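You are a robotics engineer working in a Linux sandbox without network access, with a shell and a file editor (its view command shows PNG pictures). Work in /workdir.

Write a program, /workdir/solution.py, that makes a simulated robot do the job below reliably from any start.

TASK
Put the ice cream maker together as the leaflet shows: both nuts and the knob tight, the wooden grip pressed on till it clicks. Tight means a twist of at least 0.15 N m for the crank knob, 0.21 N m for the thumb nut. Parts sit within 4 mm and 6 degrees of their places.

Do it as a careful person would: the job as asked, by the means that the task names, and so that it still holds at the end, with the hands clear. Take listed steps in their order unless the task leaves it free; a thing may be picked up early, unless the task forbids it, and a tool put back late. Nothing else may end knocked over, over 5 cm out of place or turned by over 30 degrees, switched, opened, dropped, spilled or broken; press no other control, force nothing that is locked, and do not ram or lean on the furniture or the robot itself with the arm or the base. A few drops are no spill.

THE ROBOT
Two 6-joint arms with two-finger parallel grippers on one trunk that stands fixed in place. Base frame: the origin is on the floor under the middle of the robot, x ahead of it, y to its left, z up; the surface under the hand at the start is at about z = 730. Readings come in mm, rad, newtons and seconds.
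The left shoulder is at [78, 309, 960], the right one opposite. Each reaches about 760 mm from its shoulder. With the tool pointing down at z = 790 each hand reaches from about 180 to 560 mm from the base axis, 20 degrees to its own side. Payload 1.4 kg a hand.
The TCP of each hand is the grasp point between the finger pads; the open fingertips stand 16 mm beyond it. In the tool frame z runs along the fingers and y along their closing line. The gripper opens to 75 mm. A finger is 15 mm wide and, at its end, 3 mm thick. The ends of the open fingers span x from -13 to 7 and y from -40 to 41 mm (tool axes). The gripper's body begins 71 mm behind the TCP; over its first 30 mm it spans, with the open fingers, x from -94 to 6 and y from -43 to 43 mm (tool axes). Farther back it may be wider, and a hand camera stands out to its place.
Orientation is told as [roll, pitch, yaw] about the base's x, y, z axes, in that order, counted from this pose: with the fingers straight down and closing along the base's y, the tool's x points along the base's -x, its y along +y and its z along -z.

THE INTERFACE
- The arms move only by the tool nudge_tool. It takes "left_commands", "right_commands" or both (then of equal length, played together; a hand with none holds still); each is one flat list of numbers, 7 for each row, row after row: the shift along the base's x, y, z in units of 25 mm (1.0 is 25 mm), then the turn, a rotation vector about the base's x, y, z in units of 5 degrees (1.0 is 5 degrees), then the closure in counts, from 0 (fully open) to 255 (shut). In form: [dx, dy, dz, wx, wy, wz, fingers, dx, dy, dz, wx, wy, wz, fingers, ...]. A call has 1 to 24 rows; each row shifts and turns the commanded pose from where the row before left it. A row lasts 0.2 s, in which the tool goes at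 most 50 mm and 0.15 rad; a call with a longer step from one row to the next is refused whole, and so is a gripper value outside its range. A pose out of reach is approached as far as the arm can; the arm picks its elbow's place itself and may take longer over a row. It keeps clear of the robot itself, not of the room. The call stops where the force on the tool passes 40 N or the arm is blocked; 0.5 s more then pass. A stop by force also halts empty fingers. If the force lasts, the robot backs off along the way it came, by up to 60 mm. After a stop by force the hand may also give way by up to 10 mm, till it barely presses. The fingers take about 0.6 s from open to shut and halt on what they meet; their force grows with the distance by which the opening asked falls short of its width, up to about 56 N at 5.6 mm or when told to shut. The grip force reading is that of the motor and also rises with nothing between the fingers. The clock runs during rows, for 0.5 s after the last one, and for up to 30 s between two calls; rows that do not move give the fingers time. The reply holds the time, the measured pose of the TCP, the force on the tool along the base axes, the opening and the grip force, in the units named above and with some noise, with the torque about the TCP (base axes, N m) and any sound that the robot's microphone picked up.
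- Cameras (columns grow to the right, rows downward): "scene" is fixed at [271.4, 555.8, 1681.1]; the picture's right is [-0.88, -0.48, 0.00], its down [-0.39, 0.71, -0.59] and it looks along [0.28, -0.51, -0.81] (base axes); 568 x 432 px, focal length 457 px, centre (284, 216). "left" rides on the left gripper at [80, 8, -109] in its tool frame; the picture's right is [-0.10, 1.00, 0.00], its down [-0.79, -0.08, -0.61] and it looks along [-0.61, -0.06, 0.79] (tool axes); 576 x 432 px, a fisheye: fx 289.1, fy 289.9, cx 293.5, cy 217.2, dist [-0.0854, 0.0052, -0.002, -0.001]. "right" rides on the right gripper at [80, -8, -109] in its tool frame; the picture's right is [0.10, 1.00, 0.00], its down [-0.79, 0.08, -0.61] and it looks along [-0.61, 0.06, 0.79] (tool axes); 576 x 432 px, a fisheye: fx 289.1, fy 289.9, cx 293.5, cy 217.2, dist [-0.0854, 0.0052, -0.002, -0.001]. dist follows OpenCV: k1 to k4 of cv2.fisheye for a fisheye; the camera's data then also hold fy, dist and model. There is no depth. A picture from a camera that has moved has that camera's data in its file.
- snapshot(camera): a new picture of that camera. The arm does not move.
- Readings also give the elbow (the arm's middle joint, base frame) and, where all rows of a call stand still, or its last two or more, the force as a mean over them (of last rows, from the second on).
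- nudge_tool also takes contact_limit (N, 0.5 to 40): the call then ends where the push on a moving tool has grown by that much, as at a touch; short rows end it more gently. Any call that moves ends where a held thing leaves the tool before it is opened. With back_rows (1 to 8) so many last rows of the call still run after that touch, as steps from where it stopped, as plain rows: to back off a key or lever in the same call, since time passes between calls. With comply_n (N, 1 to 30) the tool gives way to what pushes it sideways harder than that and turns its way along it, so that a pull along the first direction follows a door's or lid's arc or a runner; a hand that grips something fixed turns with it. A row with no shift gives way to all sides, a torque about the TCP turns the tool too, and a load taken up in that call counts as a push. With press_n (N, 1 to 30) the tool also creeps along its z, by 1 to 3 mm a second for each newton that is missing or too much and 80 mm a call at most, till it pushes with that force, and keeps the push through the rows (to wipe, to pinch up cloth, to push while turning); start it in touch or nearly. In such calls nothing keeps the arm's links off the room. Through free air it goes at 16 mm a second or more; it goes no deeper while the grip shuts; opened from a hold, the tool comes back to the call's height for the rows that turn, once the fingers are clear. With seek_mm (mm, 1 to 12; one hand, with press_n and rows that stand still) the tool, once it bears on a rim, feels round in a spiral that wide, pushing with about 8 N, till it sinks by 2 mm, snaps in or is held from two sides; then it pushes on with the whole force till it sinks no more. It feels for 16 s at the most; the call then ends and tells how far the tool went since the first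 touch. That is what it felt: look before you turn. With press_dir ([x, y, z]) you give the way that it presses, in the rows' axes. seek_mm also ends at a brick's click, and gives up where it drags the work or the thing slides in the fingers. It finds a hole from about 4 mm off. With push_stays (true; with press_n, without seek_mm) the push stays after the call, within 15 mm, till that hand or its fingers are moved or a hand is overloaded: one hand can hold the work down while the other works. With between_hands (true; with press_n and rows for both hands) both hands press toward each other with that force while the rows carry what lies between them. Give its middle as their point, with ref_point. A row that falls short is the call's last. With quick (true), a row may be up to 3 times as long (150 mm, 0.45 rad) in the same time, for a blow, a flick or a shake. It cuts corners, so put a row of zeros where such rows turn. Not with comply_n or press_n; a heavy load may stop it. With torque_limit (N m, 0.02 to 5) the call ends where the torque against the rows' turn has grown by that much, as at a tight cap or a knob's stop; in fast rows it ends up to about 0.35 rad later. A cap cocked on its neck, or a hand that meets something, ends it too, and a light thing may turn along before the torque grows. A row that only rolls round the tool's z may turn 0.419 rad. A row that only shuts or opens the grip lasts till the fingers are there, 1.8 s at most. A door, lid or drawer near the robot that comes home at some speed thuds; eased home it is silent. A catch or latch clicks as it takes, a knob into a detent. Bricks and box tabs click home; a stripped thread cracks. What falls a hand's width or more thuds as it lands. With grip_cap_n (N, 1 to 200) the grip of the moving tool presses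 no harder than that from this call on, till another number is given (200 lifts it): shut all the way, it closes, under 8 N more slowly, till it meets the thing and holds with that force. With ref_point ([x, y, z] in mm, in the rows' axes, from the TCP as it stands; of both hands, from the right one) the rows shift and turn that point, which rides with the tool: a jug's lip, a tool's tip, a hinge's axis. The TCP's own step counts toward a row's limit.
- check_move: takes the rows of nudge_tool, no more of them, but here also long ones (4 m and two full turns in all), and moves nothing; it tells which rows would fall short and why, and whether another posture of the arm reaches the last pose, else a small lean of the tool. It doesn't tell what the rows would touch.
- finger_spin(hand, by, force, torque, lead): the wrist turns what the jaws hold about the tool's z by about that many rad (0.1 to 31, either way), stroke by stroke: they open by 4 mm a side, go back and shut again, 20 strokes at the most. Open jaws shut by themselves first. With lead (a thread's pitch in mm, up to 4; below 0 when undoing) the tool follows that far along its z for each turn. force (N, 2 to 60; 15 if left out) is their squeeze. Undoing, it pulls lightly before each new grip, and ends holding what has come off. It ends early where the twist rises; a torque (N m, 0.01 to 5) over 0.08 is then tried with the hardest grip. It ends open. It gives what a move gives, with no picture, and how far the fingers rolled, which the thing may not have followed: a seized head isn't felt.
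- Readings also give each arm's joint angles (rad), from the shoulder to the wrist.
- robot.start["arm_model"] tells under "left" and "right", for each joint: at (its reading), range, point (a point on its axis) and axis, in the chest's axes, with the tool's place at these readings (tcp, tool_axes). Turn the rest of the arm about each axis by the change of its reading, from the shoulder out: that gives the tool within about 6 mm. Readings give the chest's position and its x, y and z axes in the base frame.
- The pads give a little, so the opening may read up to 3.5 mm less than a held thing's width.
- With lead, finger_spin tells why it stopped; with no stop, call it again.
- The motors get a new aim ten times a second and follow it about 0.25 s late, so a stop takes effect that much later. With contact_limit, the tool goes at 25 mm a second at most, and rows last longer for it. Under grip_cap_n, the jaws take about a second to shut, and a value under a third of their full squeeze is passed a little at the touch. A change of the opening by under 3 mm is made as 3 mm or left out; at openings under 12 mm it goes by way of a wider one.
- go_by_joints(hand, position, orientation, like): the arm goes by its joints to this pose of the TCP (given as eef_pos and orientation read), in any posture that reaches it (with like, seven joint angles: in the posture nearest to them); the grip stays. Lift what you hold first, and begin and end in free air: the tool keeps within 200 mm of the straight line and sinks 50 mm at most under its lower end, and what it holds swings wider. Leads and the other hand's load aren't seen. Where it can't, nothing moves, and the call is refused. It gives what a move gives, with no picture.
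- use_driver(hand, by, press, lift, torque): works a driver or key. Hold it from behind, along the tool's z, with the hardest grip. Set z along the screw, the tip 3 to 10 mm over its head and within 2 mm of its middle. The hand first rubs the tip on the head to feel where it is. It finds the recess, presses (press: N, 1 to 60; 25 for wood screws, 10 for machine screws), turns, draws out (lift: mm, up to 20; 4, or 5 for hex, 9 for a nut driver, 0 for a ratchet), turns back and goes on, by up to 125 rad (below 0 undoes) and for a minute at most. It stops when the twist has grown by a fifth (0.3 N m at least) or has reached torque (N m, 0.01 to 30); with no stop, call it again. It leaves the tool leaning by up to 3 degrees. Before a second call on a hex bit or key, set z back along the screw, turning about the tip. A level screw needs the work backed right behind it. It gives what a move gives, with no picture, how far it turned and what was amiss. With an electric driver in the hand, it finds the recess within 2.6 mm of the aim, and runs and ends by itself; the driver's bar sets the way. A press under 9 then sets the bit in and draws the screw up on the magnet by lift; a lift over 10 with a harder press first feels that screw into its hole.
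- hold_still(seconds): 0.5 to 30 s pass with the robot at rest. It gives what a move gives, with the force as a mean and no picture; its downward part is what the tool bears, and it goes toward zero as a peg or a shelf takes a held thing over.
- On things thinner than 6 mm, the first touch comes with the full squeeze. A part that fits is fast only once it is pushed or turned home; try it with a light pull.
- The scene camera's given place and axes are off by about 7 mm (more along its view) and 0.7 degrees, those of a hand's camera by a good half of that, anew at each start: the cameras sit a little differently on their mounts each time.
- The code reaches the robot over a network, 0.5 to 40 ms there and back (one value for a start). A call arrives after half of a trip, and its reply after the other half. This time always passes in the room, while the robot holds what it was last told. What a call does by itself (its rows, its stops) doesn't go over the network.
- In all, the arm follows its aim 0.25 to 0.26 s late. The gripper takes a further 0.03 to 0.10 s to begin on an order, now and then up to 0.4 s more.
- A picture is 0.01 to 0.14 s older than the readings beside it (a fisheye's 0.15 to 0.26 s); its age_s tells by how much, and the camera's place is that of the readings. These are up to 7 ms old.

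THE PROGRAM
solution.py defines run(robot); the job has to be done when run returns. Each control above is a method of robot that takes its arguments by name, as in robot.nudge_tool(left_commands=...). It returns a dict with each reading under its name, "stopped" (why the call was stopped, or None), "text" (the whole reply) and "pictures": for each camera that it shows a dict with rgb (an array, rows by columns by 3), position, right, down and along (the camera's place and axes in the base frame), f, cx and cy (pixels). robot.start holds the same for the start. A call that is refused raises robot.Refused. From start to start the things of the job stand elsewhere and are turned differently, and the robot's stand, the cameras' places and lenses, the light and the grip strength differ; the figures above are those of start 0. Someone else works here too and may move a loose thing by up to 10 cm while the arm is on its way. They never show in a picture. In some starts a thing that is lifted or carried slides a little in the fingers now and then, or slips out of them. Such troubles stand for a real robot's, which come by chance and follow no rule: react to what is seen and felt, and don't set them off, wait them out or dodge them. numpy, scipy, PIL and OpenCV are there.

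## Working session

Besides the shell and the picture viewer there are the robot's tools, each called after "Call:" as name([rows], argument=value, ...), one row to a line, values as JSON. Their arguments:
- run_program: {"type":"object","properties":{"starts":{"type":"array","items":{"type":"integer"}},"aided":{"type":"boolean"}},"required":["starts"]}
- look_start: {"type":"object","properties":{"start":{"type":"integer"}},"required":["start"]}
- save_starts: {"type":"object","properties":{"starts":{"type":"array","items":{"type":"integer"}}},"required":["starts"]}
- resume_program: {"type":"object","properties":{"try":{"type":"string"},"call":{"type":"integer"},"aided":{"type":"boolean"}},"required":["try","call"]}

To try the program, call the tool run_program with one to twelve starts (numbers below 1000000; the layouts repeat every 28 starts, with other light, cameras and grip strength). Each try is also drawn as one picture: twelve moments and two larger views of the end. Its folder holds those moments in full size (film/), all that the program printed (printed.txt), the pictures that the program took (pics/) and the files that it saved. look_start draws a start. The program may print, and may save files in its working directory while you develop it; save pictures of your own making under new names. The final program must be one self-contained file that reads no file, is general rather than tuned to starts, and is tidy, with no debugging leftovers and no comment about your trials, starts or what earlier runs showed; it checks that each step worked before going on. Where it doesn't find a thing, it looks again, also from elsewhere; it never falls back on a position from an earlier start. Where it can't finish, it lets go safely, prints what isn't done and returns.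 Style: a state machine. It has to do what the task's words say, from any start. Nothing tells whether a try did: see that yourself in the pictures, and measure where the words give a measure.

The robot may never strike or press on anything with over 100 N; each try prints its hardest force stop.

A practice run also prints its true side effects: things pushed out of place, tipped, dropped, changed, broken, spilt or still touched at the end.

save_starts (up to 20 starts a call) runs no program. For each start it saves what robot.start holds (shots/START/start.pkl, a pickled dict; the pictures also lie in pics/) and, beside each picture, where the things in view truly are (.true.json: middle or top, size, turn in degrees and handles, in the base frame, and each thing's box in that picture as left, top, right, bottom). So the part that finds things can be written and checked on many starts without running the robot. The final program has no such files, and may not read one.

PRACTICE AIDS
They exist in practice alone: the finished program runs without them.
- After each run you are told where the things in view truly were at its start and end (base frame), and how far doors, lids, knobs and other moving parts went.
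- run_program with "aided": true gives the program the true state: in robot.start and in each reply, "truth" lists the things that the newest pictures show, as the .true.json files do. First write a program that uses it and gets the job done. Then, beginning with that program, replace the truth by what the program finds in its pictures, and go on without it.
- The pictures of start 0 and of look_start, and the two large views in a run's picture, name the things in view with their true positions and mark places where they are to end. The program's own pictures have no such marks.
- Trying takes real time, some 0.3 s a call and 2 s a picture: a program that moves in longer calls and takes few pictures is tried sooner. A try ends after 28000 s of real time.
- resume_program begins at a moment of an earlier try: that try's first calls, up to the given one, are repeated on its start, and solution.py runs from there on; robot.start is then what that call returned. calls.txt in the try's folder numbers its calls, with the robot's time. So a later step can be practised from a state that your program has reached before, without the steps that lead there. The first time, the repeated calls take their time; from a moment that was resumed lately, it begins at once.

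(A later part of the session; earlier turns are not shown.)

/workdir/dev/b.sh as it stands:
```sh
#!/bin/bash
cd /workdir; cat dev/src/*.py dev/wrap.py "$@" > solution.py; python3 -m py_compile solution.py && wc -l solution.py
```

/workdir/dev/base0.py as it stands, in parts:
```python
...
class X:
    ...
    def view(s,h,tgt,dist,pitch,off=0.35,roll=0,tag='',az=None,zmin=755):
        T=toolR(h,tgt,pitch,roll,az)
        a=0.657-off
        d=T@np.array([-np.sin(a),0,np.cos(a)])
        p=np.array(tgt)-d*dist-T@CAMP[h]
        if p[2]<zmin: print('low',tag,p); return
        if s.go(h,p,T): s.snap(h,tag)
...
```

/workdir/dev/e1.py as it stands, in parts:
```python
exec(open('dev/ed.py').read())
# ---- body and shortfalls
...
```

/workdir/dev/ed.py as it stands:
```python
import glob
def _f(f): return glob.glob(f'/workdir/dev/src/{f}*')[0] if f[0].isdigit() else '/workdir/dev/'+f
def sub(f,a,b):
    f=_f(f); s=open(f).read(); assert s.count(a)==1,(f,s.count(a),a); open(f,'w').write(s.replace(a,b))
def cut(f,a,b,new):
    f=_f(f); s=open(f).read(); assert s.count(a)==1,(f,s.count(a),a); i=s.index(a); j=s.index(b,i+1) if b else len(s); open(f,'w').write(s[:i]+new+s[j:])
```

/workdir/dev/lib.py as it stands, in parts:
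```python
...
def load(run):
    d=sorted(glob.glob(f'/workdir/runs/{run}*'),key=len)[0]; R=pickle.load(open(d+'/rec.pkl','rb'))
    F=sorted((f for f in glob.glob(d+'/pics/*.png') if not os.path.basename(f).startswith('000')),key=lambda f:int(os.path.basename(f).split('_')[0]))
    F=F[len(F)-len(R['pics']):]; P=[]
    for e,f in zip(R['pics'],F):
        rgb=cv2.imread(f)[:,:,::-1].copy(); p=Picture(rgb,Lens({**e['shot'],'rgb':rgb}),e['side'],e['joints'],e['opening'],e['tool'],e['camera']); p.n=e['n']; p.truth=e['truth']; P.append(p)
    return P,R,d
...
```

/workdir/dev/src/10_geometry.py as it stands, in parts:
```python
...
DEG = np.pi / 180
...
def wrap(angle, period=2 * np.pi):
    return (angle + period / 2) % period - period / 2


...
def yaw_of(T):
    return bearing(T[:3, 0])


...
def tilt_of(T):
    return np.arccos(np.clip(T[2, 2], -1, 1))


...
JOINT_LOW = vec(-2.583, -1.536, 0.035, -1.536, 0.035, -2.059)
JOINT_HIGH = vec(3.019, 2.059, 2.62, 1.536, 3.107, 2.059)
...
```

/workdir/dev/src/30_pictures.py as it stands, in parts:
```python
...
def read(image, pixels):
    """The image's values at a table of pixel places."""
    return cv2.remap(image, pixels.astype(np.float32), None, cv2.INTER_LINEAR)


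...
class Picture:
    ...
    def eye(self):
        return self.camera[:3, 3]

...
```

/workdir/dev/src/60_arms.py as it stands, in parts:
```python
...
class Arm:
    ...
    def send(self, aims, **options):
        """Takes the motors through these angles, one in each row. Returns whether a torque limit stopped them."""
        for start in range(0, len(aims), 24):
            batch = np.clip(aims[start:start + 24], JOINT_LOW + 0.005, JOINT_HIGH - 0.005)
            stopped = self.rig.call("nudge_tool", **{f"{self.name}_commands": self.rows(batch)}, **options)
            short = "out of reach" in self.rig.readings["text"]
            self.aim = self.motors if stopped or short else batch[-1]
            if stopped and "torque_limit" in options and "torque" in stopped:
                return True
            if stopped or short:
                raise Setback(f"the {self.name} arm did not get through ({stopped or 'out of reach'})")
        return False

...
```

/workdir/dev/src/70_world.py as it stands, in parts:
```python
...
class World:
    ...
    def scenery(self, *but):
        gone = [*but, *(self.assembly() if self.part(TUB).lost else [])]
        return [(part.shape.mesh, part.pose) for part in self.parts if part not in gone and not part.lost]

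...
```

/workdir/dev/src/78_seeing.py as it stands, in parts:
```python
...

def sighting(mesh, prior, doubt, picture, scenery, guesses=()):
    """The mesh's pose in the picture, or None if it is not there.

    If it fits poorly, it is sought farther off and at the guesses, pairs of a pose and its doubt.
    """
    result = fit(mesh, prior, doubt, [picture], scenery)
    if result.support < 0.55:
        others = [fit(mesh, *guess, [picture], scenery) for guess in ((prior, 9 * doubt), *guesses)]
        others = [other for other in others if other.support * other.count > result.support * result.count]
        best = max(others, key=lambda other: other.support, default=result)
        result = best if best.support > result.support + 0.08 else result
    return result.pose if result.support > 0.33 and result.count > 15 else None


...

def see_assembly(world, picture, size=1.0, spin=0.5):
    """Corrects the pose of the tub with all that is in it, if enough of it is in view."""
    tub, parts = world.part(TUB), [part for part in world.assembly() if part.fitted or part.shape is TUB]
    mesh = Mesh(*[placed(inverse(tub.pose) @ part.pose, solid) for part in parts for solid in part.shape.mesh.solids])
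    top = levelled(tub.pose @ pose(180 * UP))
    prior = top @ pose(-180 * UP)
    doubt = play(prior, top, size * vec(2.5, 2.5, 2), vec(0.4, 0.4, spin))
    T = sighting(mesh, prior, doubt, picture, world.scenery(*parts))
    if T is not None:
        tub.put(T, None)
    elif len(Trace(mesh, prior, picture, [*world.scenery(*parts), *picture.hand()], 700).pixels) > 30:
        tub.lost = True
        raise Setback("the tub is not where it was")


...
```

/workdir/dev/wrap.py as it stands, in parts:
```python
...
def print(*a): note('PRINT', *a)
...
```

```bash
cd /workdir && cat > /tmp/a.py <<'E'
exec(open('dev/lib.py').read())
R=pickle.load(open('runs/050_start15/rec.pkl','rb'))
for e in R['pics']:
    if not (200<e['n']<1300): continue
    if 330<e['n']<965 and e['n']%7: continue
    tr={t['name']:t for t in e['truth'] or []}
    P={a:T for a,_,_,T in e['parts']}
    if 'dasher' not in tr or 'wooden tub' not in tr: continue
    tub=tr['wooden tub']; 
    f=lambda n,m: '%6.1f/%6.1f'%(wrap(tr[n]['yaw']-tub['yaw'],90), wrap((yaw_of(P[m])-yaw_of(P['tub']))/DEG,90)) if n in tr else '-'
    print(e['n'],'dasher',f('dasher','dasher'),'crank',f('crank','crank'), tr.get('crank',{}).get('tilt'), tr.get('crank',{}).get('centre'), round(tub['yaw'],1))
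E
python3 /tmp/a.py | tail -60
```

```text
324 dasher  -45.0/  44.6 crank   23.0/  22.2 0 [315.0, -31.0, 748.0] 81.0
327 dasher  -45.0/  44.6 crank   23.0/  22.2 0 [315.0, -31.0, 748.0] 81.0
330 dasher  -45.0/  44.6 crank   23.0/  22.2 0 [315.0, -31.0, 748.0] 81.0
336 dasher  -45.0/  44.6 crank   23.0/  22.2 0 [315.0, -31.0, 748.0] 81.0
343 dasher  -45.0/  44.6 crank   23.0/  22.2 0 [315.0, -31.0, 748.0] 81.0
364 dasher  -45.0/  44.6 crank   23.0/  22.2 0 [315.0, -31.0, 748.0] 81.0
385 dasher  -45.0/  44.6 crank   23.0/  22.2 0 [315.0, -31.0, 748.0] 81.0
448 dasher  -45.0/  43.0 crank   23.0/  22.5 0 [315.0, -31.0, 748.0] 81.0
553 dasher   44.0/  43.0 crank   24.0/  23.4 0 [315.0, -31.0, 748.0] 80.0
574 dasher   44.0/  43.0 crank   24.0/  23.1 0 [315.0, -31.0, 748.0] 80.0
595 dasher   44.0/  43.0 crank   24.0/  23.1 0 [315.0, -31.0, 748.0] 80.0
616 dasher   44.0/  43.0 crank   24.0/  23.1 0 [315.0, -31.0, 748.0] 80.0
644 dasher   44.0/  43.0 crank   24.0/  23.1 0 [315.0, -31.0, 748.0] 80.0
686 dasher   44.0/  43.0 crank   24.0/  23.1 0 [315.0, -31.0, 748.0] 80.0
707 dasher   44.0/  43.0 crank   24.0/  23.1 0 [315.0, -31.0, 748.0] 80.0
735 dasher   44.0/  43.0 crank   24.0/  23.1 0 [315.0, -31.0, 748.0] 80.0
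763 dasher   44.0/  43.0 crank   24.0/  23.1 0 [315.0, -31.0, 748.0] 80.0
798 dasher   44.0/  43.0 crank   24.0/  23.1 0 [315.0, -31.0, 748.0] 80.0
819 dasher   44.0/  43.0 crank   24.0/  22.8 0 [315.0, -31.0, 748.0] 80.0
847 dasher  -45.0/  43.0 crank   24.0/  23.1 0 [315.0, -31.0, 748.0] 80.0
875 dasher  -45.0/  43.0 crank   24.0/  23.2 0 [315.0, -31.0, 748.0] 80.0
968 dasher  -45.0/  43.0 crank   23.0/  22.5 0 [315.0, -31.0, 748.0] 81.0
972 dasher  -45.0/  43.0 crank   23.0/  22.5 0 [315.0, -31.0, 748.0] 81.0
975 dasher  -45.0/  42.8 crank   23.0/  22.4 0 [315.0, -31.0, 748.0] 81.0
988 dasher  -45.0/  42.3 crank   23.0/  22.4 0 [315.0, -31.0, 748.0] 81.0
992 dasher  -45.0/  42.3 crank   23.0/  22.4 0 [315.0, -31.0, 748.0] 81.0
999 dasher  -45.0/  42.3 crank   23.0/  22.7 1 [314.0, -29.0, 794.0] 81.0
1005 dasher  -45.0/  42.3 crank   42.0/  41.8 1 [374.0, 222.0, 1004.0] 81.0
1011 dasher  -45.0/  42.3 crank   43.0/  42.5 3 [380.0, 226.0, 992.0] 81.0
1020 dasher  -45.0/  42.3 crank   42.0/  42.3 3 [379.0, 225.0, 988.0] 81.0
1030 dasher  -45.0/  42.3 crank   42.0/  42.3 2 [377.0, 224.0, 982.0] 81.0
1039 dasher  -45.0/  42.3 crank   42.0/  42.3 2 [377.0, 226.0, 980.0] 81.0
1049 dasher   44.0/  42.3 crank   42.0/  42.2 2 [377.0, 226.0, 979.0] 81.0
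1058 dasher   44.0/  42.3 crank   42.0/  42.1 2 [377.0, 226.0, 980.0] 81.0
1068 dasher   44.0/  42.3 crank   42.0/  42.3 3 [377.0, 226.0, 980.0] 81.0
1078 dasher   44.0/  42.3 crank  -42.0/ -41.8 2 [379.0, 223.0, 981.0] 81.0
1087 dasher   44.0/  42.3 crank   37.0/  36.4 2 [376.0, 229.0, 978.0] 81.0
1096 dasher  -45.0/  42.3 crank   42.0/  42.3 3 [377.0, 226.0, 981.0] 81.0
1106 dasher   44.0/  42.3 crank  -36.0/ -35.6 3 [383.0, 219.0, 980.0] 81.0
1116 dasher   44.0/  42.3 crank   30.0/  30.4 1 [375.0, 232.0, 978.0] 81.0
1125 dasher   44.0/  42.3 crank   42.0/  42.2 2 [377.0, 226.0, 981.0] 81.0
1134 dasher   44.0/  42.3 crank  -42.0/ -41.7 2 [379.0, 223.0, 980.0] 81.0
1144 dasher   44.0/  42.3 crank   37.0/  36.3 3 [376.0, 229.0, 980.0] 81.0
1154 dasher   44.0/  42.3 crank   42.0/  42.3 1 [378.0, 226.0, 978.0] 81.0
1163 dasher   44.0/  42.3 crank  -35.0/ -35.6 3 [384.0, 218.0, 982.0] 81.0
1173 dasher   44.0/  42.3 crank   30.0/  30.0 1 [375.0, 233.0, 978.0] 81.0
1183 dasher  -45.0/  42.3 crank   43.0/  42.6 3 [377.0, 226.0, 980.0] 81.0
1193 dasher   44.0/  42.3 crank  -42.0/ -41.5 2 [379.0, 223.0, 982.0] 81.0
1203 dasher   44.0/  42.3 crank   37.0/  36.5 3 [376.0, 228.0, 977.0] 81.0
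1212 dasher  -45.0/  42.3 crank   42.0/  42.2 2 [378.0, 226.0, 980.0] 81.0
1221 dasher   42.0/  42.3 crank  -36.0/ -35.7 2 [382.0, 221.0, 979.0] 81.0
1231 dasher   42.0/  42.3 crank   30.0/  30.1 3 [374.0, 233.0, 978.0] 81.0
1247 dasher   44.0/  42.3 crank   38.0/  38.1 1 [328.0, 418.0, 792.0] 81.0
1257 dasher   44.0/  42.3 crank   38.0/  38.0 0 [329.0, 418.0, 748.0] 81.0
1261 dasher   44.0/  42.3 crank   38.0/  38.0 0 [329.0, 418.0, 748.0] 81.0
1268 dasher   44.0/  42.3 crank   39.0/  38.3 0 [329.0, 419.0, 799.0] 81.0
1273 dasher   44.0/  42.3 crank   42.0/  42.3 1 [377.0, 229.0, 1007.0] 81.0
1276 dasher   44.0/  42.3 crank   42.0/  41.9 0 [377.0, 225.0, 991.0] 81.0
1292 dasher   44.0/  42.3 crank   44.0/  42.3 10 [376.0, 221.0, 962.0] 81.0
1296 dasher   44.0/  42.3 crank   44.0/  43.8 10 [376.0, 221.0, 962.0] 81.0
```

```bash
cd /workdir && python3 dev/m.py 050_start15 1585 1660 | cut -c1-260 | head -50; python3 dev/m.py 044_start4 1215 1235 | cut -c1-260; cat > /tmp/a.py <<'E'
exec(open('dev/lib.py').read())
for run,n0 in (('050_start15',1594),('044_start4',1221)):
    R=pickle.load(open(f'runs/{run}/rec.pkl','rb'))
    for n,name,kw,e in R['log']:
        if n0-3<=n<=n0+1 and 'left_eef_pos' in e:
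            print(n,name,{k:(np.round(v,2).tolist()[-7:],len(v)//7) if isinstance(v,list) else v for k,v in kw.items()}, e['right_joint angles'], e['left_joint angles'],[l for l in e['text'].split('\n') if 'reach' in l or 'allow' in l])
print(JOINT_LOW,JOINT_HIGH)
E
python3 /tmp/a.py
```

```text
1587 see wooden grip 0.68/126 [0.8 -0.6 -0.6] [0.3 0.4 0.2]
1592 lower from 4.7 to -1.1 (-2.0) in 2 [-1.3 -1.] [-0.2 0.1 0.1]
1594 TEXT right hand out of reach, approached as far as the arm can: row 1 (row 1: the arm can't take that pose from this posture; short by 0.0 mm and 0.052 rad)
1594 at put_down:2424 put_down:2029 let_go:1933 grip:1042 send:977
1594 PRINT Setback: the right arm did not get through (out of reach).
1594 RECOVER
1600 PLAN
1600 FETCH wooden grip right lean 25 [418. -183.] -> [322. 216.]
1603 see wooden grip 0.75/128 [0.2 -0.9 -0.7] [0.1 0 0.3]
1611 see wooden grip 0.75/126 [0 -0.1 -0.3] [-0.2 0.4 -0.2]
1612 INSERT
1616 see wooden grip 0.64/126 [0 0 0.7] [0 -0.3 0]
1616 see crank 0.39/122 0.41/127 [0.3 -0.8 0.2] [0.1 -0.9 0]
1621 see wooden grip 0.69/129 [-0.5 -0.3 0.5] [-0.4 0.2 0]
1621 see crank 0.49/141 0.49/144 [0 -0.5 -0.1] [-0.1 0.4 -0.3]
1630 lower from 25.3 to 1.9 (2.0) in 5 [0.4 0.3] [-0.6 0.1 0.1]
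1634 PRESS
1639 see crank 0.55/127 [-0.1 -0.2 -0.1] [-0.2 -0.2 0]
1639 see wooden grip 0.59/105 [-1.3 0.2 1.9] [0.1 0.2 0]
1646 lower from 4.5 to 0.2 (-1.0) in 3 [-1.4 -0.3] [-0.1 -0.1 0.1]
1650 TEXT heard: snap
1653 CHECK
1655 see wooden grip 0.58/104 [0.3 0.3 2.7] [-0.4 0.3 0]
1656 PLAN
1656 truth wooden grip [-44.4 56.7 229.] yaw 84.00 tilt 0
1656 FINISH
1219 lower from 23.8 to 0.5 (2.0) in 2 [1.8 -0.6] [0 -0.2 -0.1]
1221 TEXT right hand out of reach, approached as far as the arm can: row 1 (row 1: the arm can't take that pose from this posture; short by 0.0 mm and 0.07 rad)
1221 at insert:2424 let_go:1920 grip:1037 send:972
1221 PRINT Setback: the right arm did not get through (out of reach).
1221 RECOVER
1227 PLAN
1227 PRESS
1231 see crank 0.70/134 [0.2 0 0.1] [0.3 -0.2 -0.1]
1231 see wooden grip 0.55/107 [1.2 -0.4 -2.6] [0 0.3 0]
1591 nudge_tool {'right_commands': ([0.02, 0.01, -0.07, -0.01, -0.01, -0.0, 255.0], 4)} [0.421, 0.599, 0.0, 2.087, 0.147, 2.032, 0.892] [-0.691, -0.344, 0.0, 1.836, 1.171, 1.557, 0.065] ["right joints allow a turn about the tool's z of: [1.047, -3.142]"]
1592 nudge_tool {'right_commands': ([-0.04, -0.01, -0.04, -0.01, 0.05, 0.0, 255.0], 3)} [0.421, 0.6, 0.0, 2.084, 0.154, 2.032, 0.892] [-0.691, -0.344, 0.0, 1.836, 1.171, 1.557, 0.065] ["right joints allow a turn about the tool's z of: [1.047, -3.142]"]
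1593 nudge_tool {'right_commands': ([-0.04, -0.01, -0.09, 0.09, 0.07, -0.01, 255.0], 4)} [0.41, 0.604, 0.0, 2.084, 0.148, 2.018, 0.887] [-0.691, -0.344, 0.0, 1.836, 1.171, 1.557, 0.065] ["right joints allow a turn about the tool's z of: [1.047, -3.142]"]
1594 nudge_tool {'right_commands': ([0.0, 0.0, 0.0, 0.0, 0.0, 0.0, 18.02], 2), 'grip_cap_n': 200.0} [0.412, 0.602, 0.0, 2.084, 0.154, 2.03, 0.885] [-0.691, -0.344, 0.0, 1.836, 1.171, 1.557, 0.065] ["right hand out of reach, approached as far as the arm can: row 1 (row 1: the arm can't take that pose from this posture; short by 0.0 mm and 0.052 rad)", "right joints allow a turn about the tool's z of: [1.047, -3.142]"]
1595 nudge_tool {'left_commands': ([-0.01, -0.01, -0.01, -0.06, 0.01, 0.06, 0.0], 3)} [0.412, 0.602, 0.0, 2.084, 0.154, 2.03, 0.887] [-0.702, -0.342, 0.0, 1.836, 1.171, 1.553, 0.066] ["left joints allow a turn about the tool's z of: [2.269, -2.094]"]
1218 nudge_tool {'right_commands': ([0.02, -0.01, -0.1, -0.05, 0.03, -0.02, 255.0], 5)} [0.581, 0.63, 0.0, 1.47, 0.792, 0.485, 1.836] [-0.728, -0.358, 0.0, 1.841, 1.196, 1.536, -0.017] ["right joints allow a turn about the tool's z of: [0.175, -4.014]"]
1219 nudge_tool {'right_commands': ([0.0, -0.02, -0.11, -0.11, 0.01, -0.02, 255.0], 5)} [0.579, 0.634, 0.0, 1.468, 0.798, 0.49, 1.833] [-0.728, -0.358, 0.0, 1.843, 1.196, 1.536, -0.017] ["right joints allow a turn about the tool's z of: [0.175, -4.014]"]
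1220 nudge_tool {'right_commands': ([-0.02, 0.01, 0.05, 0.13, 0.04, -0.01, 255.0], 5)} [0.578, 0.627, 0.0, 1.532, 0.684, 0.419, 1.887] [-0.728, -0.358, 0.0, 1.843, 1.196, 1.536, -0.017] ["right joints allow a turn about the tool's z of: [0.0, -4.014]"]
1221 nudge_tool {'right_commands': ([0.0, 0.0, 0.0, 0.0, 0.0, 0.0, 118.32], 2), 'grip_cap_n': 200.0} [0.576, 0.625, 0.0, 1.532, 0.686, 0.414, 1.887] [-0.728, -0.358, 0.0, 1.843, 1.196, 1.536, -0.017] ["right hand out of reach, approached as far as the arm can: row 1 (row 1: the arm can't take that pose from this posture; short by 0.0 mm and 0.07 rad)", "right joints allow a turn about the tool's z of: [0.175, -4.014]"]
1222 nudge_tool {'left_commands': ([-0.05, 0.01, 0.0, -0.03, 0.03, 0.03, 0.0], 3)} [0.576, 0.625, 0.0, 1.532, 0.686, 0.414, 1.887] [-0.73, -0.36, 0.0, 1.843, 1.196, 1.538, -0.014] ["left joints allow a turn about the tool's z of: [2.269, -2.269]"]
[-2.58 -1.54  0.04 -1.54  0.04 -2.06] [3.02 2.06 2.62 1.54 3.11 2.06]
```

```bash
cd /workdir && cat > /tmp/a.py <<'E'
exec(open('dev/lib.py').read())
for run,n0 in (('050_start15',1594),('044_start4',1221)):
    R=pickle.load(open(f'runs/{run}/rec.pkl','rb'))
    for n,name,kw,e in R['log']:
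        if n==n0: print(e['text'][:1500]); print({k:v for k,v in e.items() if k in('stopped',)})
E
python3 /tmp/a.py; grep -h "TEXT" runs/0[345]*/notes.txt | sed 's/^\[[0-9]* [0-9]*s\]//; s/[0-9.]\+/N/g' | sort | uniq -c | sort -rn | head -30 | cut -c1-260
```

```text
time: 2532.3
left_eef_pos: [250.0, 450.5, 1054.0]
left_orientation: [-0.047, -0.476, 0.764]
left_ft_force: [0.0, 0.2, 0.7]
left_mean force: [0.63, 0.15, 0.75]
left_torque: [-0.03, 0.03, 0.03]
left_gripper_width: 74.6
left_gripper_force: 0.1
left_joint angles: [-0.691, -0.344, 0.0, 1.836, 1.171, 1.557, 0.065]
left_elbow: [7.1, 256.1, 1209.0]
right_eef_pos: [421.8, -188.7, 748.7]
right_orientation: [-0.042, -0.543, -0.532]
right_ft_force: [-0.1, 0.5, -0.4]
right_mean force: [-0.09, -0.04, 0.36]
right_torque: [0.0, 0.0, 0.02]
right_gripper_width: 69.5
right_gripper_force: 0.0
right_joint angles: [0.412, 0.602, 0.0, 2.084, 0.154, 2.03, 0.885]
right_elbow: [215.1, -231.7, 1178.1]
right hand out of reach, approached as far as the arm can: row 1 (row 1: the arm can't take that pose from this posture; short by 0.0 mm and 0.052 rad)
right joints allow a turn about the tool's z of: [1.047, -3.142]
chest position: [-0.1, 0.0, 960.0]
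chest axes: [[1.0, 0.0, 0.0], [0.0, 1.0, 0.0], [0.0, 0.0, 1.0]]
{'stopped': None}
time: 1940.8
left_eef_pos: [238.0, 451.8, 1053.4]
left_orientation: [-0.026, -0.462, 0.707]
left_ft_force: [-0.3, 0.9, 1.0]
left_mean force: [0.41, 0.27, 0.55]
left_torque: [-0.02, 0.06, 0.03]
left_gripper_width: 75.0
left_gripper_force: 0.0
left_joint angles: [-0.728, -0.358, 0.0, 1.843, 1.196, 1.536, -0.017]
left_elbow: [5.9, 251.9, 1207.1]
right_eef_pos: [349.3, 89.5, 994.1]
right_orientation: [0.014, 1.176, -1.106]
right_ft_force: [-0.6, 0.4, 0.1]
right_mean force: [-0.96, -0.2, -0.01]
right_torque: [0.01, 0.0, -0.03]
right_gripper_width: 40.3
right_gripper_force: 0.1
right_joint angles: [0.576, 0.625, 0.0, 1.532, 0.686, 0.414, 1.887]
right_elbow: [205.9, -205.0, 1173.8]
right hand out of reach, approached as far as the arm can: row 1 (row 1: the arm can't take that pose from this posture; short by 0.0 mm and 0.07 rad)
right joints allow a turn about the tool's z of: [0.175, -4.014]
chest position: [0.3, 0.0, 960.1]
chest axes: [[1.0, 0.0, 0.0], [0.0, 1.0, 0.0], [0.0, 0.0, 1.0]]
{'stopped': None}
     11    TEXT heard: snap
      2    TEXT right hand out of reach, approached as far as the arm can: row N (row N: the arm can't take that pose from this posture; short by N mm and N rad)
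      2    TEXT right hand out of reach, approached as far as the arm can: row N (row N: joint N at its end (N is at the shoulder); short by N mm and N rad)
      1    TEXT heard: thud
```

```bash
cd /workdir && grep -H "at its end" runs/0[345]*/notes.txt | cut -c1-250; python3 - <<'E'
exec(open('dev/ed.py').read())
sub('60','''short = "out of reach" in self.rig.readings["text"]''','''short = "out of reach" in self.rig.readings["text"] and np.any(batch != self.aim)''')
sub('78','''def sighting(mesh, prior, doubt, picture, scenery, guesses=()):
    """The mesh's pose in the picture, or None if it is not there.
''','''def sighting(mesh, prior, doubt, picture, scenery, guesses=(), needed=0.33):
    """The mesh's pose in the picture, or None if less than the needed share of its outline is there.
''')
sub('78','result.support > 0.33 and','result.support > needed and')
sub('78','''def see_assembly(world, picture, size=1.0, spin=0.5):
    """Corrects the pose of the tub with all that is in it, if enough of it is in view."""
''','''def see_assembly(world, picture, size=1.0, spin=0.5):
    """Corrects the pose of the tub with all that is in it, if enough of it is in view.

    A level hand's camera sees it from below the rim, where its outline is faint.
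    """
''')
sub('78','''T = sighting(mesh, prior, doubt, picture, world.scenery(*parts))
''','''T = sighting(mesh, prior, doubt, picture, world.scenery(*parts), needed=0.33 if picture.eye[2] > top[2, 3] + 60 else 0.2)
''')
E
cat > /tmp/a.py <<'E'
exec(open('dev/lib.py').read())
import glob
for d in sorted(glob.glob('runs/050_*')+glob.glob('runs/044_*')):
    R=pickle.load(open(d+'/rec.pkl','rb')); out=[]
    for e in R['pics'][20:]:
        F=[f for f in e['fits'] if f[0]=='tub' and f[4]>0]
        if not F: continue
        tub=[T for a,_,_,T in e['parts'] if a=='tub'][0]
        h=e['camera'][2,3]-tub[2,3]-180
        if h<110 or max(f[3] for f in F)<0.42: out.append('%d:h%d t%d %.2f/%d'%(e['n'],h,tilt_of(e['tool'])/DEG,F[0][3],F[0][4]))
    print(d,len(out),*out[:14],sep=' | ')
E
python3 /tmp/a.py
```

```text
runs/042_start1/notes.txt:[2567 3401s]   TEXT right hand out of reach, approached as far as the arm can: row 5 (row 5: joint 4 at its end (1 is at the shoulder); short by 5.0 mm and 0.017 rad)
runs/042_start1/notes.txt:[4651 6099s]   TEXT right hand out of reach, approached as far as the arm can: row 1 (row 1: joint 4 at its end (1 is at the shoulder); short by 5.0 mm and 0.0 rad)
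runs/044_start11 | 16 | 93:h75 t150 0.64/229 | 100:h18 t149 0.57/180 | 103:h18 t150 0.56/181 | 106:h17 t149 0.56/181 | 109:h17 t149 0.55/177 | 112:h16 t149 0.55/178 | 115:h15 t149 0.54/178 | 118:h15 t149 0.54/178 | 121:h16 t149 0.53/178 | 124:h16 t149 0.51/181 | 130:h66 t149 0.60/215 | 256:h95 t160 0.64/292 | 412:h86 t140 0.65/67 | 421:h81 t139 0.59/72
runs/044_start14 | 9 | 297:h74 t176 0.56/291 | 300:h73 t176 0.58/290 | 303:h74 t176 0.57/294 | 306:h74 t176 0.57/291 | 309:h74 t175 0.60/288 | 344:h98 t120 0.60/50 | 372:h1 t120 0.69/169 | 395:h125 t107 0.41/15 | 1128:h0 t97 0.46/173
runs/044_start19 | 8 | 274:h70 t176 0.68/300 | 277:h70 t176 0.70/296 | 280:h70 t175 0.69/307 | 283:h70 t175 0.69/304 | 339:h90 t159 0.69/293 | 1253:h9 t97 0.39/147 | 1421:h58 t95 0.48/70 | 1427:h36 t93 0.50/98
runs/044_start4 | 14 | 161:h79 t176 0.64/295 | 164:h78 t176 0.65/295 | 167:h78 t176 0.66/294 | 170:h77 t176 0.63/297 | 173:h78 t176 0.66/292 | 176:h78 t176 0.62/292 | 179:h79 t176 0.60/292 | 234:h100 t159 0.69/313 | 485:h109 t150 0.71/90 | 494:h109 t149 0.64/85 | 503:h108 t148 0.58/91 | 513:h102 t148 0.56/91 | 524:h93 t147 0.46/93 | 1056:h-20 t89 0.38/164
runs/044_start5 | 7 | 129:h69 t176 0.65/277 | 132:h67 t176 0.62/278 | 135:h68 t176 0.63/278 | 138:h67 t175 0.64/277 | 195:h98 t160 0.70/317 | 423:h105 t140 0.57/122 | 433:h105 t141 0.59/123
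runs/044_start9 | 18 | 175:h98 t165 0.63/383 | 181:h45 t164 0.60/336 | 184:h44 t164 0.57/338 | 187:h43 t163 0.59/339 | 190:h41 t163 0.61/333 | 193:h42 t163 0.62/332 | 196:h41 t163 0.58/336 | 199:h42 t164 0.55/336 | 202:h42 t164 0.55/333 | 208:h90 t163 0.58/372 | 254:h91 t159 0.70/309 | 872:h2 t97 0.43/129 | 945:h187 t179 0.41/210 | 1001:h184 t179 0.39/215
runs/050_start12 | 20 | 151:h35 t135 0.74/183 | 158:h-18 t135 0.60/174 | 161:h-21 t135 0.58/173 | 164:h-21 t135 0.61/177 | 167:h-21 t135 0.61/171 | 170:h-22 t135 0.60/174 | 173:h-21 t135 0.62/174 | 176:h-21 t134 0.59/174 | 179:h-21 t135 0.56/178 | 182:h-22 t135 0.58/178 | 188:h27 t135 0.74/189 | 244:h88 t159 0.70/307 | 885:h-12 t89 0.34/114 | 958:h182 t179 0.41/201
runs/050_start13 | 13 | 123:h95 t164 0.66/381 | 129:h42 t164 0.60/330 | 132:h40 t164 0.60/332 | 135:h41 t164 0.56/331 | 138:h40 t164 0.57/330 | 141:h39 t163 0.58/325 | 144:h39 t164 0.57/327 | 150:h85 t163 0.59/369 | 202:h89 t160 0.69/298 | 836:h103 t141 0.50/131 | 915:h-22 t89 0.36/157 | 1066:h74 t105 0.27/95 | 1072:h56 t103 0.41/125
runs/050_start15 | 9 | 127:h75 t176 0.65/294 | 130:h73 t176 0.64/293 | 133:h73 t176 0.64/292 | 136:h73 t176 0.65/292 | 139:h74 t176 0.65/294 | 142:h74 t176 0.68/294 | 200:h94 t159 0.70/314 | 1340:h6 t97 0.32/162 | 1415:h-3 t98 0.36/159
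runs/050_start16 | 25 | 256:h70 t149 0.74/223 | 263:h16 t149 0.75/171 | 266:h13 t149 0.75/168 | 269:h14 t149 0.76/166 | 272:h14 t149 0.76/170 | 275:h14 t149 0.79/169 | 278:h15 t149 0.77/168 | 281:h15 t149 0.77/169 | 284:h16 t149 0.79/167 | 290:h65 t149 0.76/222 | 339:h94 t160 0.70/304 | 1118:h-15 t89 0.33/138 | 1257:h-17 t89 0.32/146 | 1326:h-22 t89 0.31/153
runs/050_start17 | 21 | 145:h44 t133 0.71/150 | 151:h-14 t134 0.51/168 | 154:h-17 t134 0.53/174 | 157:h-15 t134 0.57/171 | 160:h-15 t135 0.59/171 | 163:h-17 t134 0.59/174 | 166:h-17 t134 0.55/170 | 169:h-17 t134 0.53/172 | 172:h-16 t134 0.52/171 | 175:h-17 t134 0.52/169 | 178:h-17 t134 0.52/172 | 181:h-15 t135 0.50/176 | 187:h32 t135 0.66/180 | 237:h96 t160 0.72/302
runs/050_start18 | 22 | 121:h93 t163 0.73/275 | 130:h31 t164 0.72/204 | 133:h30 t164 0.74/206 | 136:h30 t164 0.72/204 | 139:h30 t164 0.72/202 | 142:h30 t164 0.72/203 | 145:h31 t164 0.70/202 | 148:h31 t164 0.71/203 | 151:h32 t164 0.70/204 | 157:h83 t164 0.73/268 | 205:h82 t160 0.68/312 | 255:h102 t135 0.70/199 | 840:h-24 t89 0.45/149 | 871:h173 t179 0.42/212
```

```bash
cd /workdir && python3 - <<'E'
exec(open('dev/ed.py').read())
sub('78','''    A level hand's camera sees it from below the rim, where its outline is faint.
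''','''    A level hand's camera sees it from the side, where its outline is faint.
''')
sub('78','''    T = sighting(mesh, prior, doubt, picture, world.scenery(*parts), needed=0.33 if picture.eye[2] > top[2, 3] + 60 else 0.2)
''','''    needed = 0.33 if tilt_of(picture.tool) > 112 * DEG else 0.2
    T = sighting(mesh, prior, doubt, picture, world.scenery(*parts), needed=needed)
''')
E
cat dev/src/75_plans.py
```

```text
# ------------------------------------------------------------------- plans

@dataclass
class Transfer:
    """An arm takes a part with the tool at pick, and lets go of it with the tool at drop."""
    part: Part
    arm: Arm
    grasp: Grasp
    pick: np.ndarray
    drop: np.ndarray
    seats: bool = False

    def __post_init__(self):
        self.end = self.drop @ inverse(self.pick) @ self.part.pose


@dataclass
class Site:
    """A pose of the tub at which the arm can screw on the nuts and the knob."""
    arm: Arm
    pose: np.ndarray
    reached: bool = False


def seats_of(world, part, site):
    """The places where the part belongs. The crank is to point at the hand that will hold it."""
    handling = HANDLING[part.shape]
    host = world.part(handling.host).pose
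    if part.shape is NUT:
        seats = [levelled(turned @ pose(handling.seat)) for turned in turns(host, np.pi)]
        others = [other for other in world.assembly() if other.shape is NUT and other is not part]
        return [seat for seat in seats if all(apart(seat, other.pose) > 50 for other in others)]
    seat = levelled(host @ pose(handling.seat))
    if part.shape is CRANK:
        wanted = bearing(arm_base(-site.arm.side) - seat[:3, 3])
        return [upright(seat[:3, 3], wanted + wrap(yaw_of(seat) - wanted, handling.seat_period))]
    return [seat]


def table_stations(arm, handling, tool):
    return [above(tool, handling.lift), above(tool, 4)]


def seat_stations(arm, handling, tool):
    low = raised(tool, handling.stop + 1)
    poses = [raised(tool, handling.travel + 4), raised(low, 3), arm.within_reach(raised(tool, handling.travel + 25))]
    if handling.twist:
        poses += [spun(low, low[:3, 3], -angle * DEG) for angle in (45, 90, 135)]
    return poses


def holds(world, part, poses, stations, among, narrower=0):
    """For each (arm, grasp) that suits the part in one of these poses: the cost and the tool's pose."""
    handling, found = HANDLING[part.shape], {}
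    space = lru_cache(None)(lambda arm, opening: world.space(arm, opening, but=[part]))
    for arm, grasp in among:
        tools = [T @ grasp.tool for T in poses]
        tools = [tool for tool in tools if arm.angles_for(tool) is not None]
        if tools:
            cost, index = space(arm, grasp.opening - narrower).station([stations(arm, handling, tool) for tool in tools])
            if index is not None:
                found[arm, grasp] = cost + grasp.cost, tools[index]
    return found


def picks_at(world, part, T, among=None):
    handling = HANDLING[part.shape]
    among = itertools.product(world.rig.arms, handling.grasps) if among is None else among
    return holds(world, part, turns(T, handling.grasp_period), table_stations, among)


def seating_holds(part, site, arms):
    handling = HANDLING[part.shape]
    if handling.twist:
        return [(site.arm, handling.grasps[0])]
    return [(arm, grasp) for arm in arms for grasp in handling.grasps if not grasp.spare]


def seatings(world, part, site):
    """The holds with which the part can be set in its place."""
    period = 2 * np.pi if part.shape is CRANK else HANDLING[part.shape].seat_period
    poses = [turned for seat in seats_of(world, part, site) for turned in turns(seat, period)]
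    return holds(world, part, poses, seat_stations, seating_holds(part, site, world.rig.arms), narrower=16)


def cheapest(part, picks, drops, seats=False):
    key = min((key for key in picks if key in drops), key=lambda key: picks[key][0] + drops[key][0], default=None)
    return key and Transfer(part, *key, picks[key][1], drops[key][1], seats)


def intrudes(points, zone, margin=28):
    """Whether a thing with these points comes near the zone."""
    return np.isfinite(zone.query(points, distance_upper_bound=margin)[0]).any(-1)


APRON = Mesh(lathe((145, 0), (145, 10)))


def tubs_way(world, site):
    """The zone that the tub passes on its way to the site, with room for the hands there and behind it."""
    way = [between(world.part(TUB).pose, site.pose, share) for share in np.linspace(0, 1, 12)]
    aprons = [apply(T, APRON.skin(20)) for T in (site.pose, pose((100, site.pose[1, 3], TABLE)))]
    return cKDTree(np.vstack([*aprons, *[apply(T, TUB.mesh.skin(20)) for T in way]]))


def free_spots(world, part, shape, zone, arms):
    """Poses of the part, resting as this shape, on free table outside the zone and near these arms. Handiest first."""
    period = HANDLING[part.shape].grasp_period if abs(shape.rest[2, 2]) > 0.99 else 2 * np.pi
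    yaws = np.arange(0, period - 0.01, 30 * DEG) if period else [yaw_of(part.pose)]
    spots = np.array([lying(shape, upright((x, y, 0), yaw))
                      for x in range(140, 680, 20) for y in range(-760, 761, 20) for yaw in yaws])
    radii = np.array([length(spots[:, :2, 3] - arm_base(arm.side)[:2]) for arm in arms]).min(0)
    keep = (radii > 200) & (radii < 680) & (world.on_table(spots[:, :3, 3]) > 35)
    keep &= body_gaps(spots[:, :3, 3] + 90 * UP) > 50
    spots, radii = spots[keep], radii[keep]
    skin = shape.mesh.skin(12)
    points = skin[::len(skin) // 60 + 1] @ spots[:, :3, :3].transpose(0, 2, 1) + spots[:, None, :3, 3]
    gaps = cKDTree(world.obstacles(part)[::3, :2]).query(points[..., :2], distance_upper_bound=70)[0].min(1)
    edges = world.on_table(points).min(1)
    costs = (length(spots[:, :2, 3] - part.pose[:2, 3]) / 300 + np.maximum(radii - 400, 0) / 80
             + np.maximum(70 - gaps, 0) / 20 + np.maximum(70 - edges, 0) / 40)
    keep = (gaps > 28) & (edges > 20) & ~intrudes(points, zone, 50)
    return spots[keep][costs[keep].argsort()]


def plan_moving(world, part, zone, picks, wanted, stance=None):
    """The transfer by one of the picks to a free spot outside the zone, and a wanted pick from there."""
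    period = HANDLING[part.shape].grasp_period or 45 * DEG

    def reaching(keys, spot):
        return [(arm, grasp) for arm, grasp in keys
                if any(arm.angles_for(turned @ grasp.tool, 2 * DEG) is not None for turned in turns(spot, period))]

    arms = {arm for arm, _ in wanted}
    spots = free_spots(world, part, stance or part.stance, zone, arms) if picks and wanted else []
    tried = (spot for spot in spots[:4000] if reaching(wanted, spot) and reaching(picks, spot))
    for spot in itertools.islice(tried, 150):
        drops = picks_at(world, part, spot, picks)
        onward = drops and picks_at(world, part, spot, wanted)
        if onward:
            return [cheapest(part, picks, drops), cheapest(part, onward, onward)]
    return None


def plan_righting(world, part, zone):
    """The transfer that tips a fallen part towards upright, if need be after one to a better place."""
    tipping, plain = (list(itertools.product(world.rig.arms, grasps_across(part.shape, part.stance, leans)))
                      for leans in (TIPPING_LEANS, PLAIN_LEANS))
    tipped = part.shape.turned(rot_y(-HANDLING[part.shape].tipping) @ part.stance.rest[:3, :3])
    tips = picks_at(world, part, part.pose, tipping)
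    return (plan_moving(world, part, zone, tips, tips, tipped)
            or plan_moving(world, part, zone, picks_at(world, part, part.pose, plain + tipping), tipping))


def plan_putting_down(world, part):
    """The transfer of a held part to a free spot nearby, or just over one if the fingers stand out below it.

    If it cannot be stood on the table as it is held, it is laid down as it hangs.
    """
    hold = part.carrier, Grasp(inverse(part.local), part.carrier.opening)
    hanging = part.shape.turned(tool_axes(0, 15 * DEG) @ part.local[:3, :3])
    for stance, height in [*itertools.product(part.shape.stances, (0, 7)), (hanging, 0), (hanging, 15)]:
        for spot in free_spots(world, part, stance, cKDTree(world.part(TUB).skin), hold[:1])[:300]:
            for _, drop in picks_at(world, part, raised(spot, height), [hold]).values():
                return Transfer(part, *hold, part.carrier.pose, drop)
    return None


def first_step(world, site, part, plan, zone, patience=2):
    """The first transfer of the plan for a part, or one that takes a hindering part out of its way."""
    transfers = plan(world)
    if transfers or not patience:
        return transfers and transfers[0]
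    transfers = plan(world.without(other for other in world.loose() if other is not part))
    if not transfers:
        return None
    needed = [skin_of(arm_balls(step.arm, step.arm.angles_for(tool), hand_balls(round(step.grasp.opening))))
              for step in transfers for tool in (step.pick, step.drop)]
    needed = cKDTree(np.vstack([*needed, apply(transfers[0].end, part.shape.mesh.skin(12))]))
    hindering = [other for other in world.loose() if other is not part and intrudes(other.skin, needed)]
    return plan_clearing(world, site, hindering, cKDTree(np.vstack([zone.data, needed.data])), patience - 1)


def plan_clearing(world, site, parts, zone, patience=2):
    """A transfer towards taking these parts out of the zone, best to where they can be fitted from."""
    def plan(world):
        if part.has_fallen:
            return plan_righting(world, part, zone)
        picks = picks_at(world, part, part.pose)
        arms = world.rig.arms if part.shape in (CRANK, GRIP) else [site.arm]
        return (plan_moving(world, part, zone, picks, seating_holds(part, site, arms))
                or plan_moving(world, part, zone, picks, picks))

    for depth, part in itertools.product(range(patience + 1), parts):
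        transfer = first_step(world, site, part, plan, zone, depth)
        if transfer:
            return transfer
    return None


def plan_fitting(world, site, part):
    """The next transfer towards fitting the part."""
    def plan(world):
        if part.has_fallen:
            return plan_righting(world, part, zone)
        picks, drops = picks_at(world, part, part.pose), seatings(world, part, site)
        direct = cheapest(part, picks, drops, seats=True)
        return [direct] if direct else plan_moving(world, part, zone, picks, drops)

    zone = cKDTree(world.part(TUB).skin)
    return first_step(world, site, part, plan, zone)


def is_workable(world, site, leeway):
    """Whether the site's arm can turn the nuts and the knob there, and the other can reach the crank."""
    arm, centre = site.arm, site.pose[:3, 3]
    for x, height in ((0, 256), (STUD_X, 220), (-STUD_X, 220)):
        point = apply(site.pose, (x, 0, height))
        outward = bearing(point - arm_base(arm.side))
        if any(arm.angles_for(pose(point, tool_axes(outward + roll * DEG)), leeway) is None for roll in (-50, 0, 50)):
            return False
    across = bearing(centre - arm_base(-arm.side))
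    holder = pose(centre + 240 * UP - 45 * heading(across), tool_axes(across, np.pi / 2))
    return world.rig.other(arm).angles_for(holder, 5 * DEG + leeway) is not None


def site_as_it_stands(world):
    """The tub's present place as a site, or None if it will not do."""
    sites = [Site(arm, world.part(TUB).pose, reached=True) for arm in world.rig.arms]
    return next((site for site in sites
                 if is_workable(world, site, 1.5 * DEG) and world.on_table(site.pose[:3, 3]) > 55), None)


def choose_site(world):
    """The place for the tub that takes the least clearing, dragging and handing over."""
    tub, best = world.part(TUB).pose, (np.inf, None)
    skins = [part.skin[::5] for part in world.loose()]
    for arm, radius, angle in itertools.product(world.rig.arms, range(270, 350, 10), np.arange(-60, 61, 4) * DEG):
        centre = arm_base(arm.side) * (1, 1, 0) + TABLE * UP + radius * heading(angle)
        turn = wrap(angle + np.pi / 2 - yaw_of(tub), np.pi)
        site = Site(arm, upright(centre, yaw_of(tub) + turn))
        if world.on_table(centre) < 78 or not is_workable(world, site, 5 * DEG):
            continue
        way = tubs_way(world, site)
        cost = (sum(intrudes(skin, way) for skin in skins) + 5 * intrudes(world.clutter, way)
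                + apart(tub, site.pose) / 120 + max(0, 110 - world.on_table(centre)) / 40
                + apart(site.pose, pose(arm_base(-arm.side))) / 100)
        best = min(best, (cost, site), key=lambda choice: choice[0])
    if best[1] is None:
        raise Setback("no place is found for the tub")
    return best[1]


def plan_drag(world, site):
    """The hold on the tub's wall that takes it farthest towards the site, in a list."""
    tub, best = world.part(TUB), (-np.inf, None)
    way = [between(tub.pose, site.pose, share) for share in np.linspace(0, 1, 9)]
    for arm in world.rig.arms:
        at_tub = world.space(arm, TUB_GRASPS[0].opening)
        on_way = world.space(arm, TUB_GRASPS[0].width, but=world.assembly())
        for grasp in TUB_GRASPS:
            pick = tub.pose @ grasp.tool
            angles = list(itertools.takewhile(lambda q: q is not None, (
                arm.angles_for(T @ grasp.tool, 4 * DEG) for T in way)))
            leading = unit((pick - tub.pose)[:2, 3]) @ unit((site.pose - tub.pose)[:2, 3])
            bonus = 1.5 * leading - grasp.cost
            if len(angles) < 3 or len(angles) + bonus <= best[0]:
                continue
            count = len(list(itertools.takewhile(lambda q: on_way.clearance(q) > 20, angles)))
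            merit = count + bonus - at_tub.station([[raised(pick, 50), pick]])[0] / 2
            if count >= 3 and merit > best[0]:
                best = merit, [Transfer(tub, arm, grasp, pick, way[count - 1] @ grasp.tool)]
    return best[1]


def plan_bringing_tub(world, site):
    """The next transfer towards having the tub at the site."""
    zone = tubs_way(world, site)
    in_the_way = [part for part in world.loose() if intrudes(part.skin, zone)]
    if in_the_way:
        return plan_clearing(world, site, in_the_way, zone)
    return first_step(world, site, world.part(TUB), lambda world: plan_drag(world, site), zone)
```

```bash
cd /workdir && bash dev/b.sh
```

```text
2635 solution.py
```

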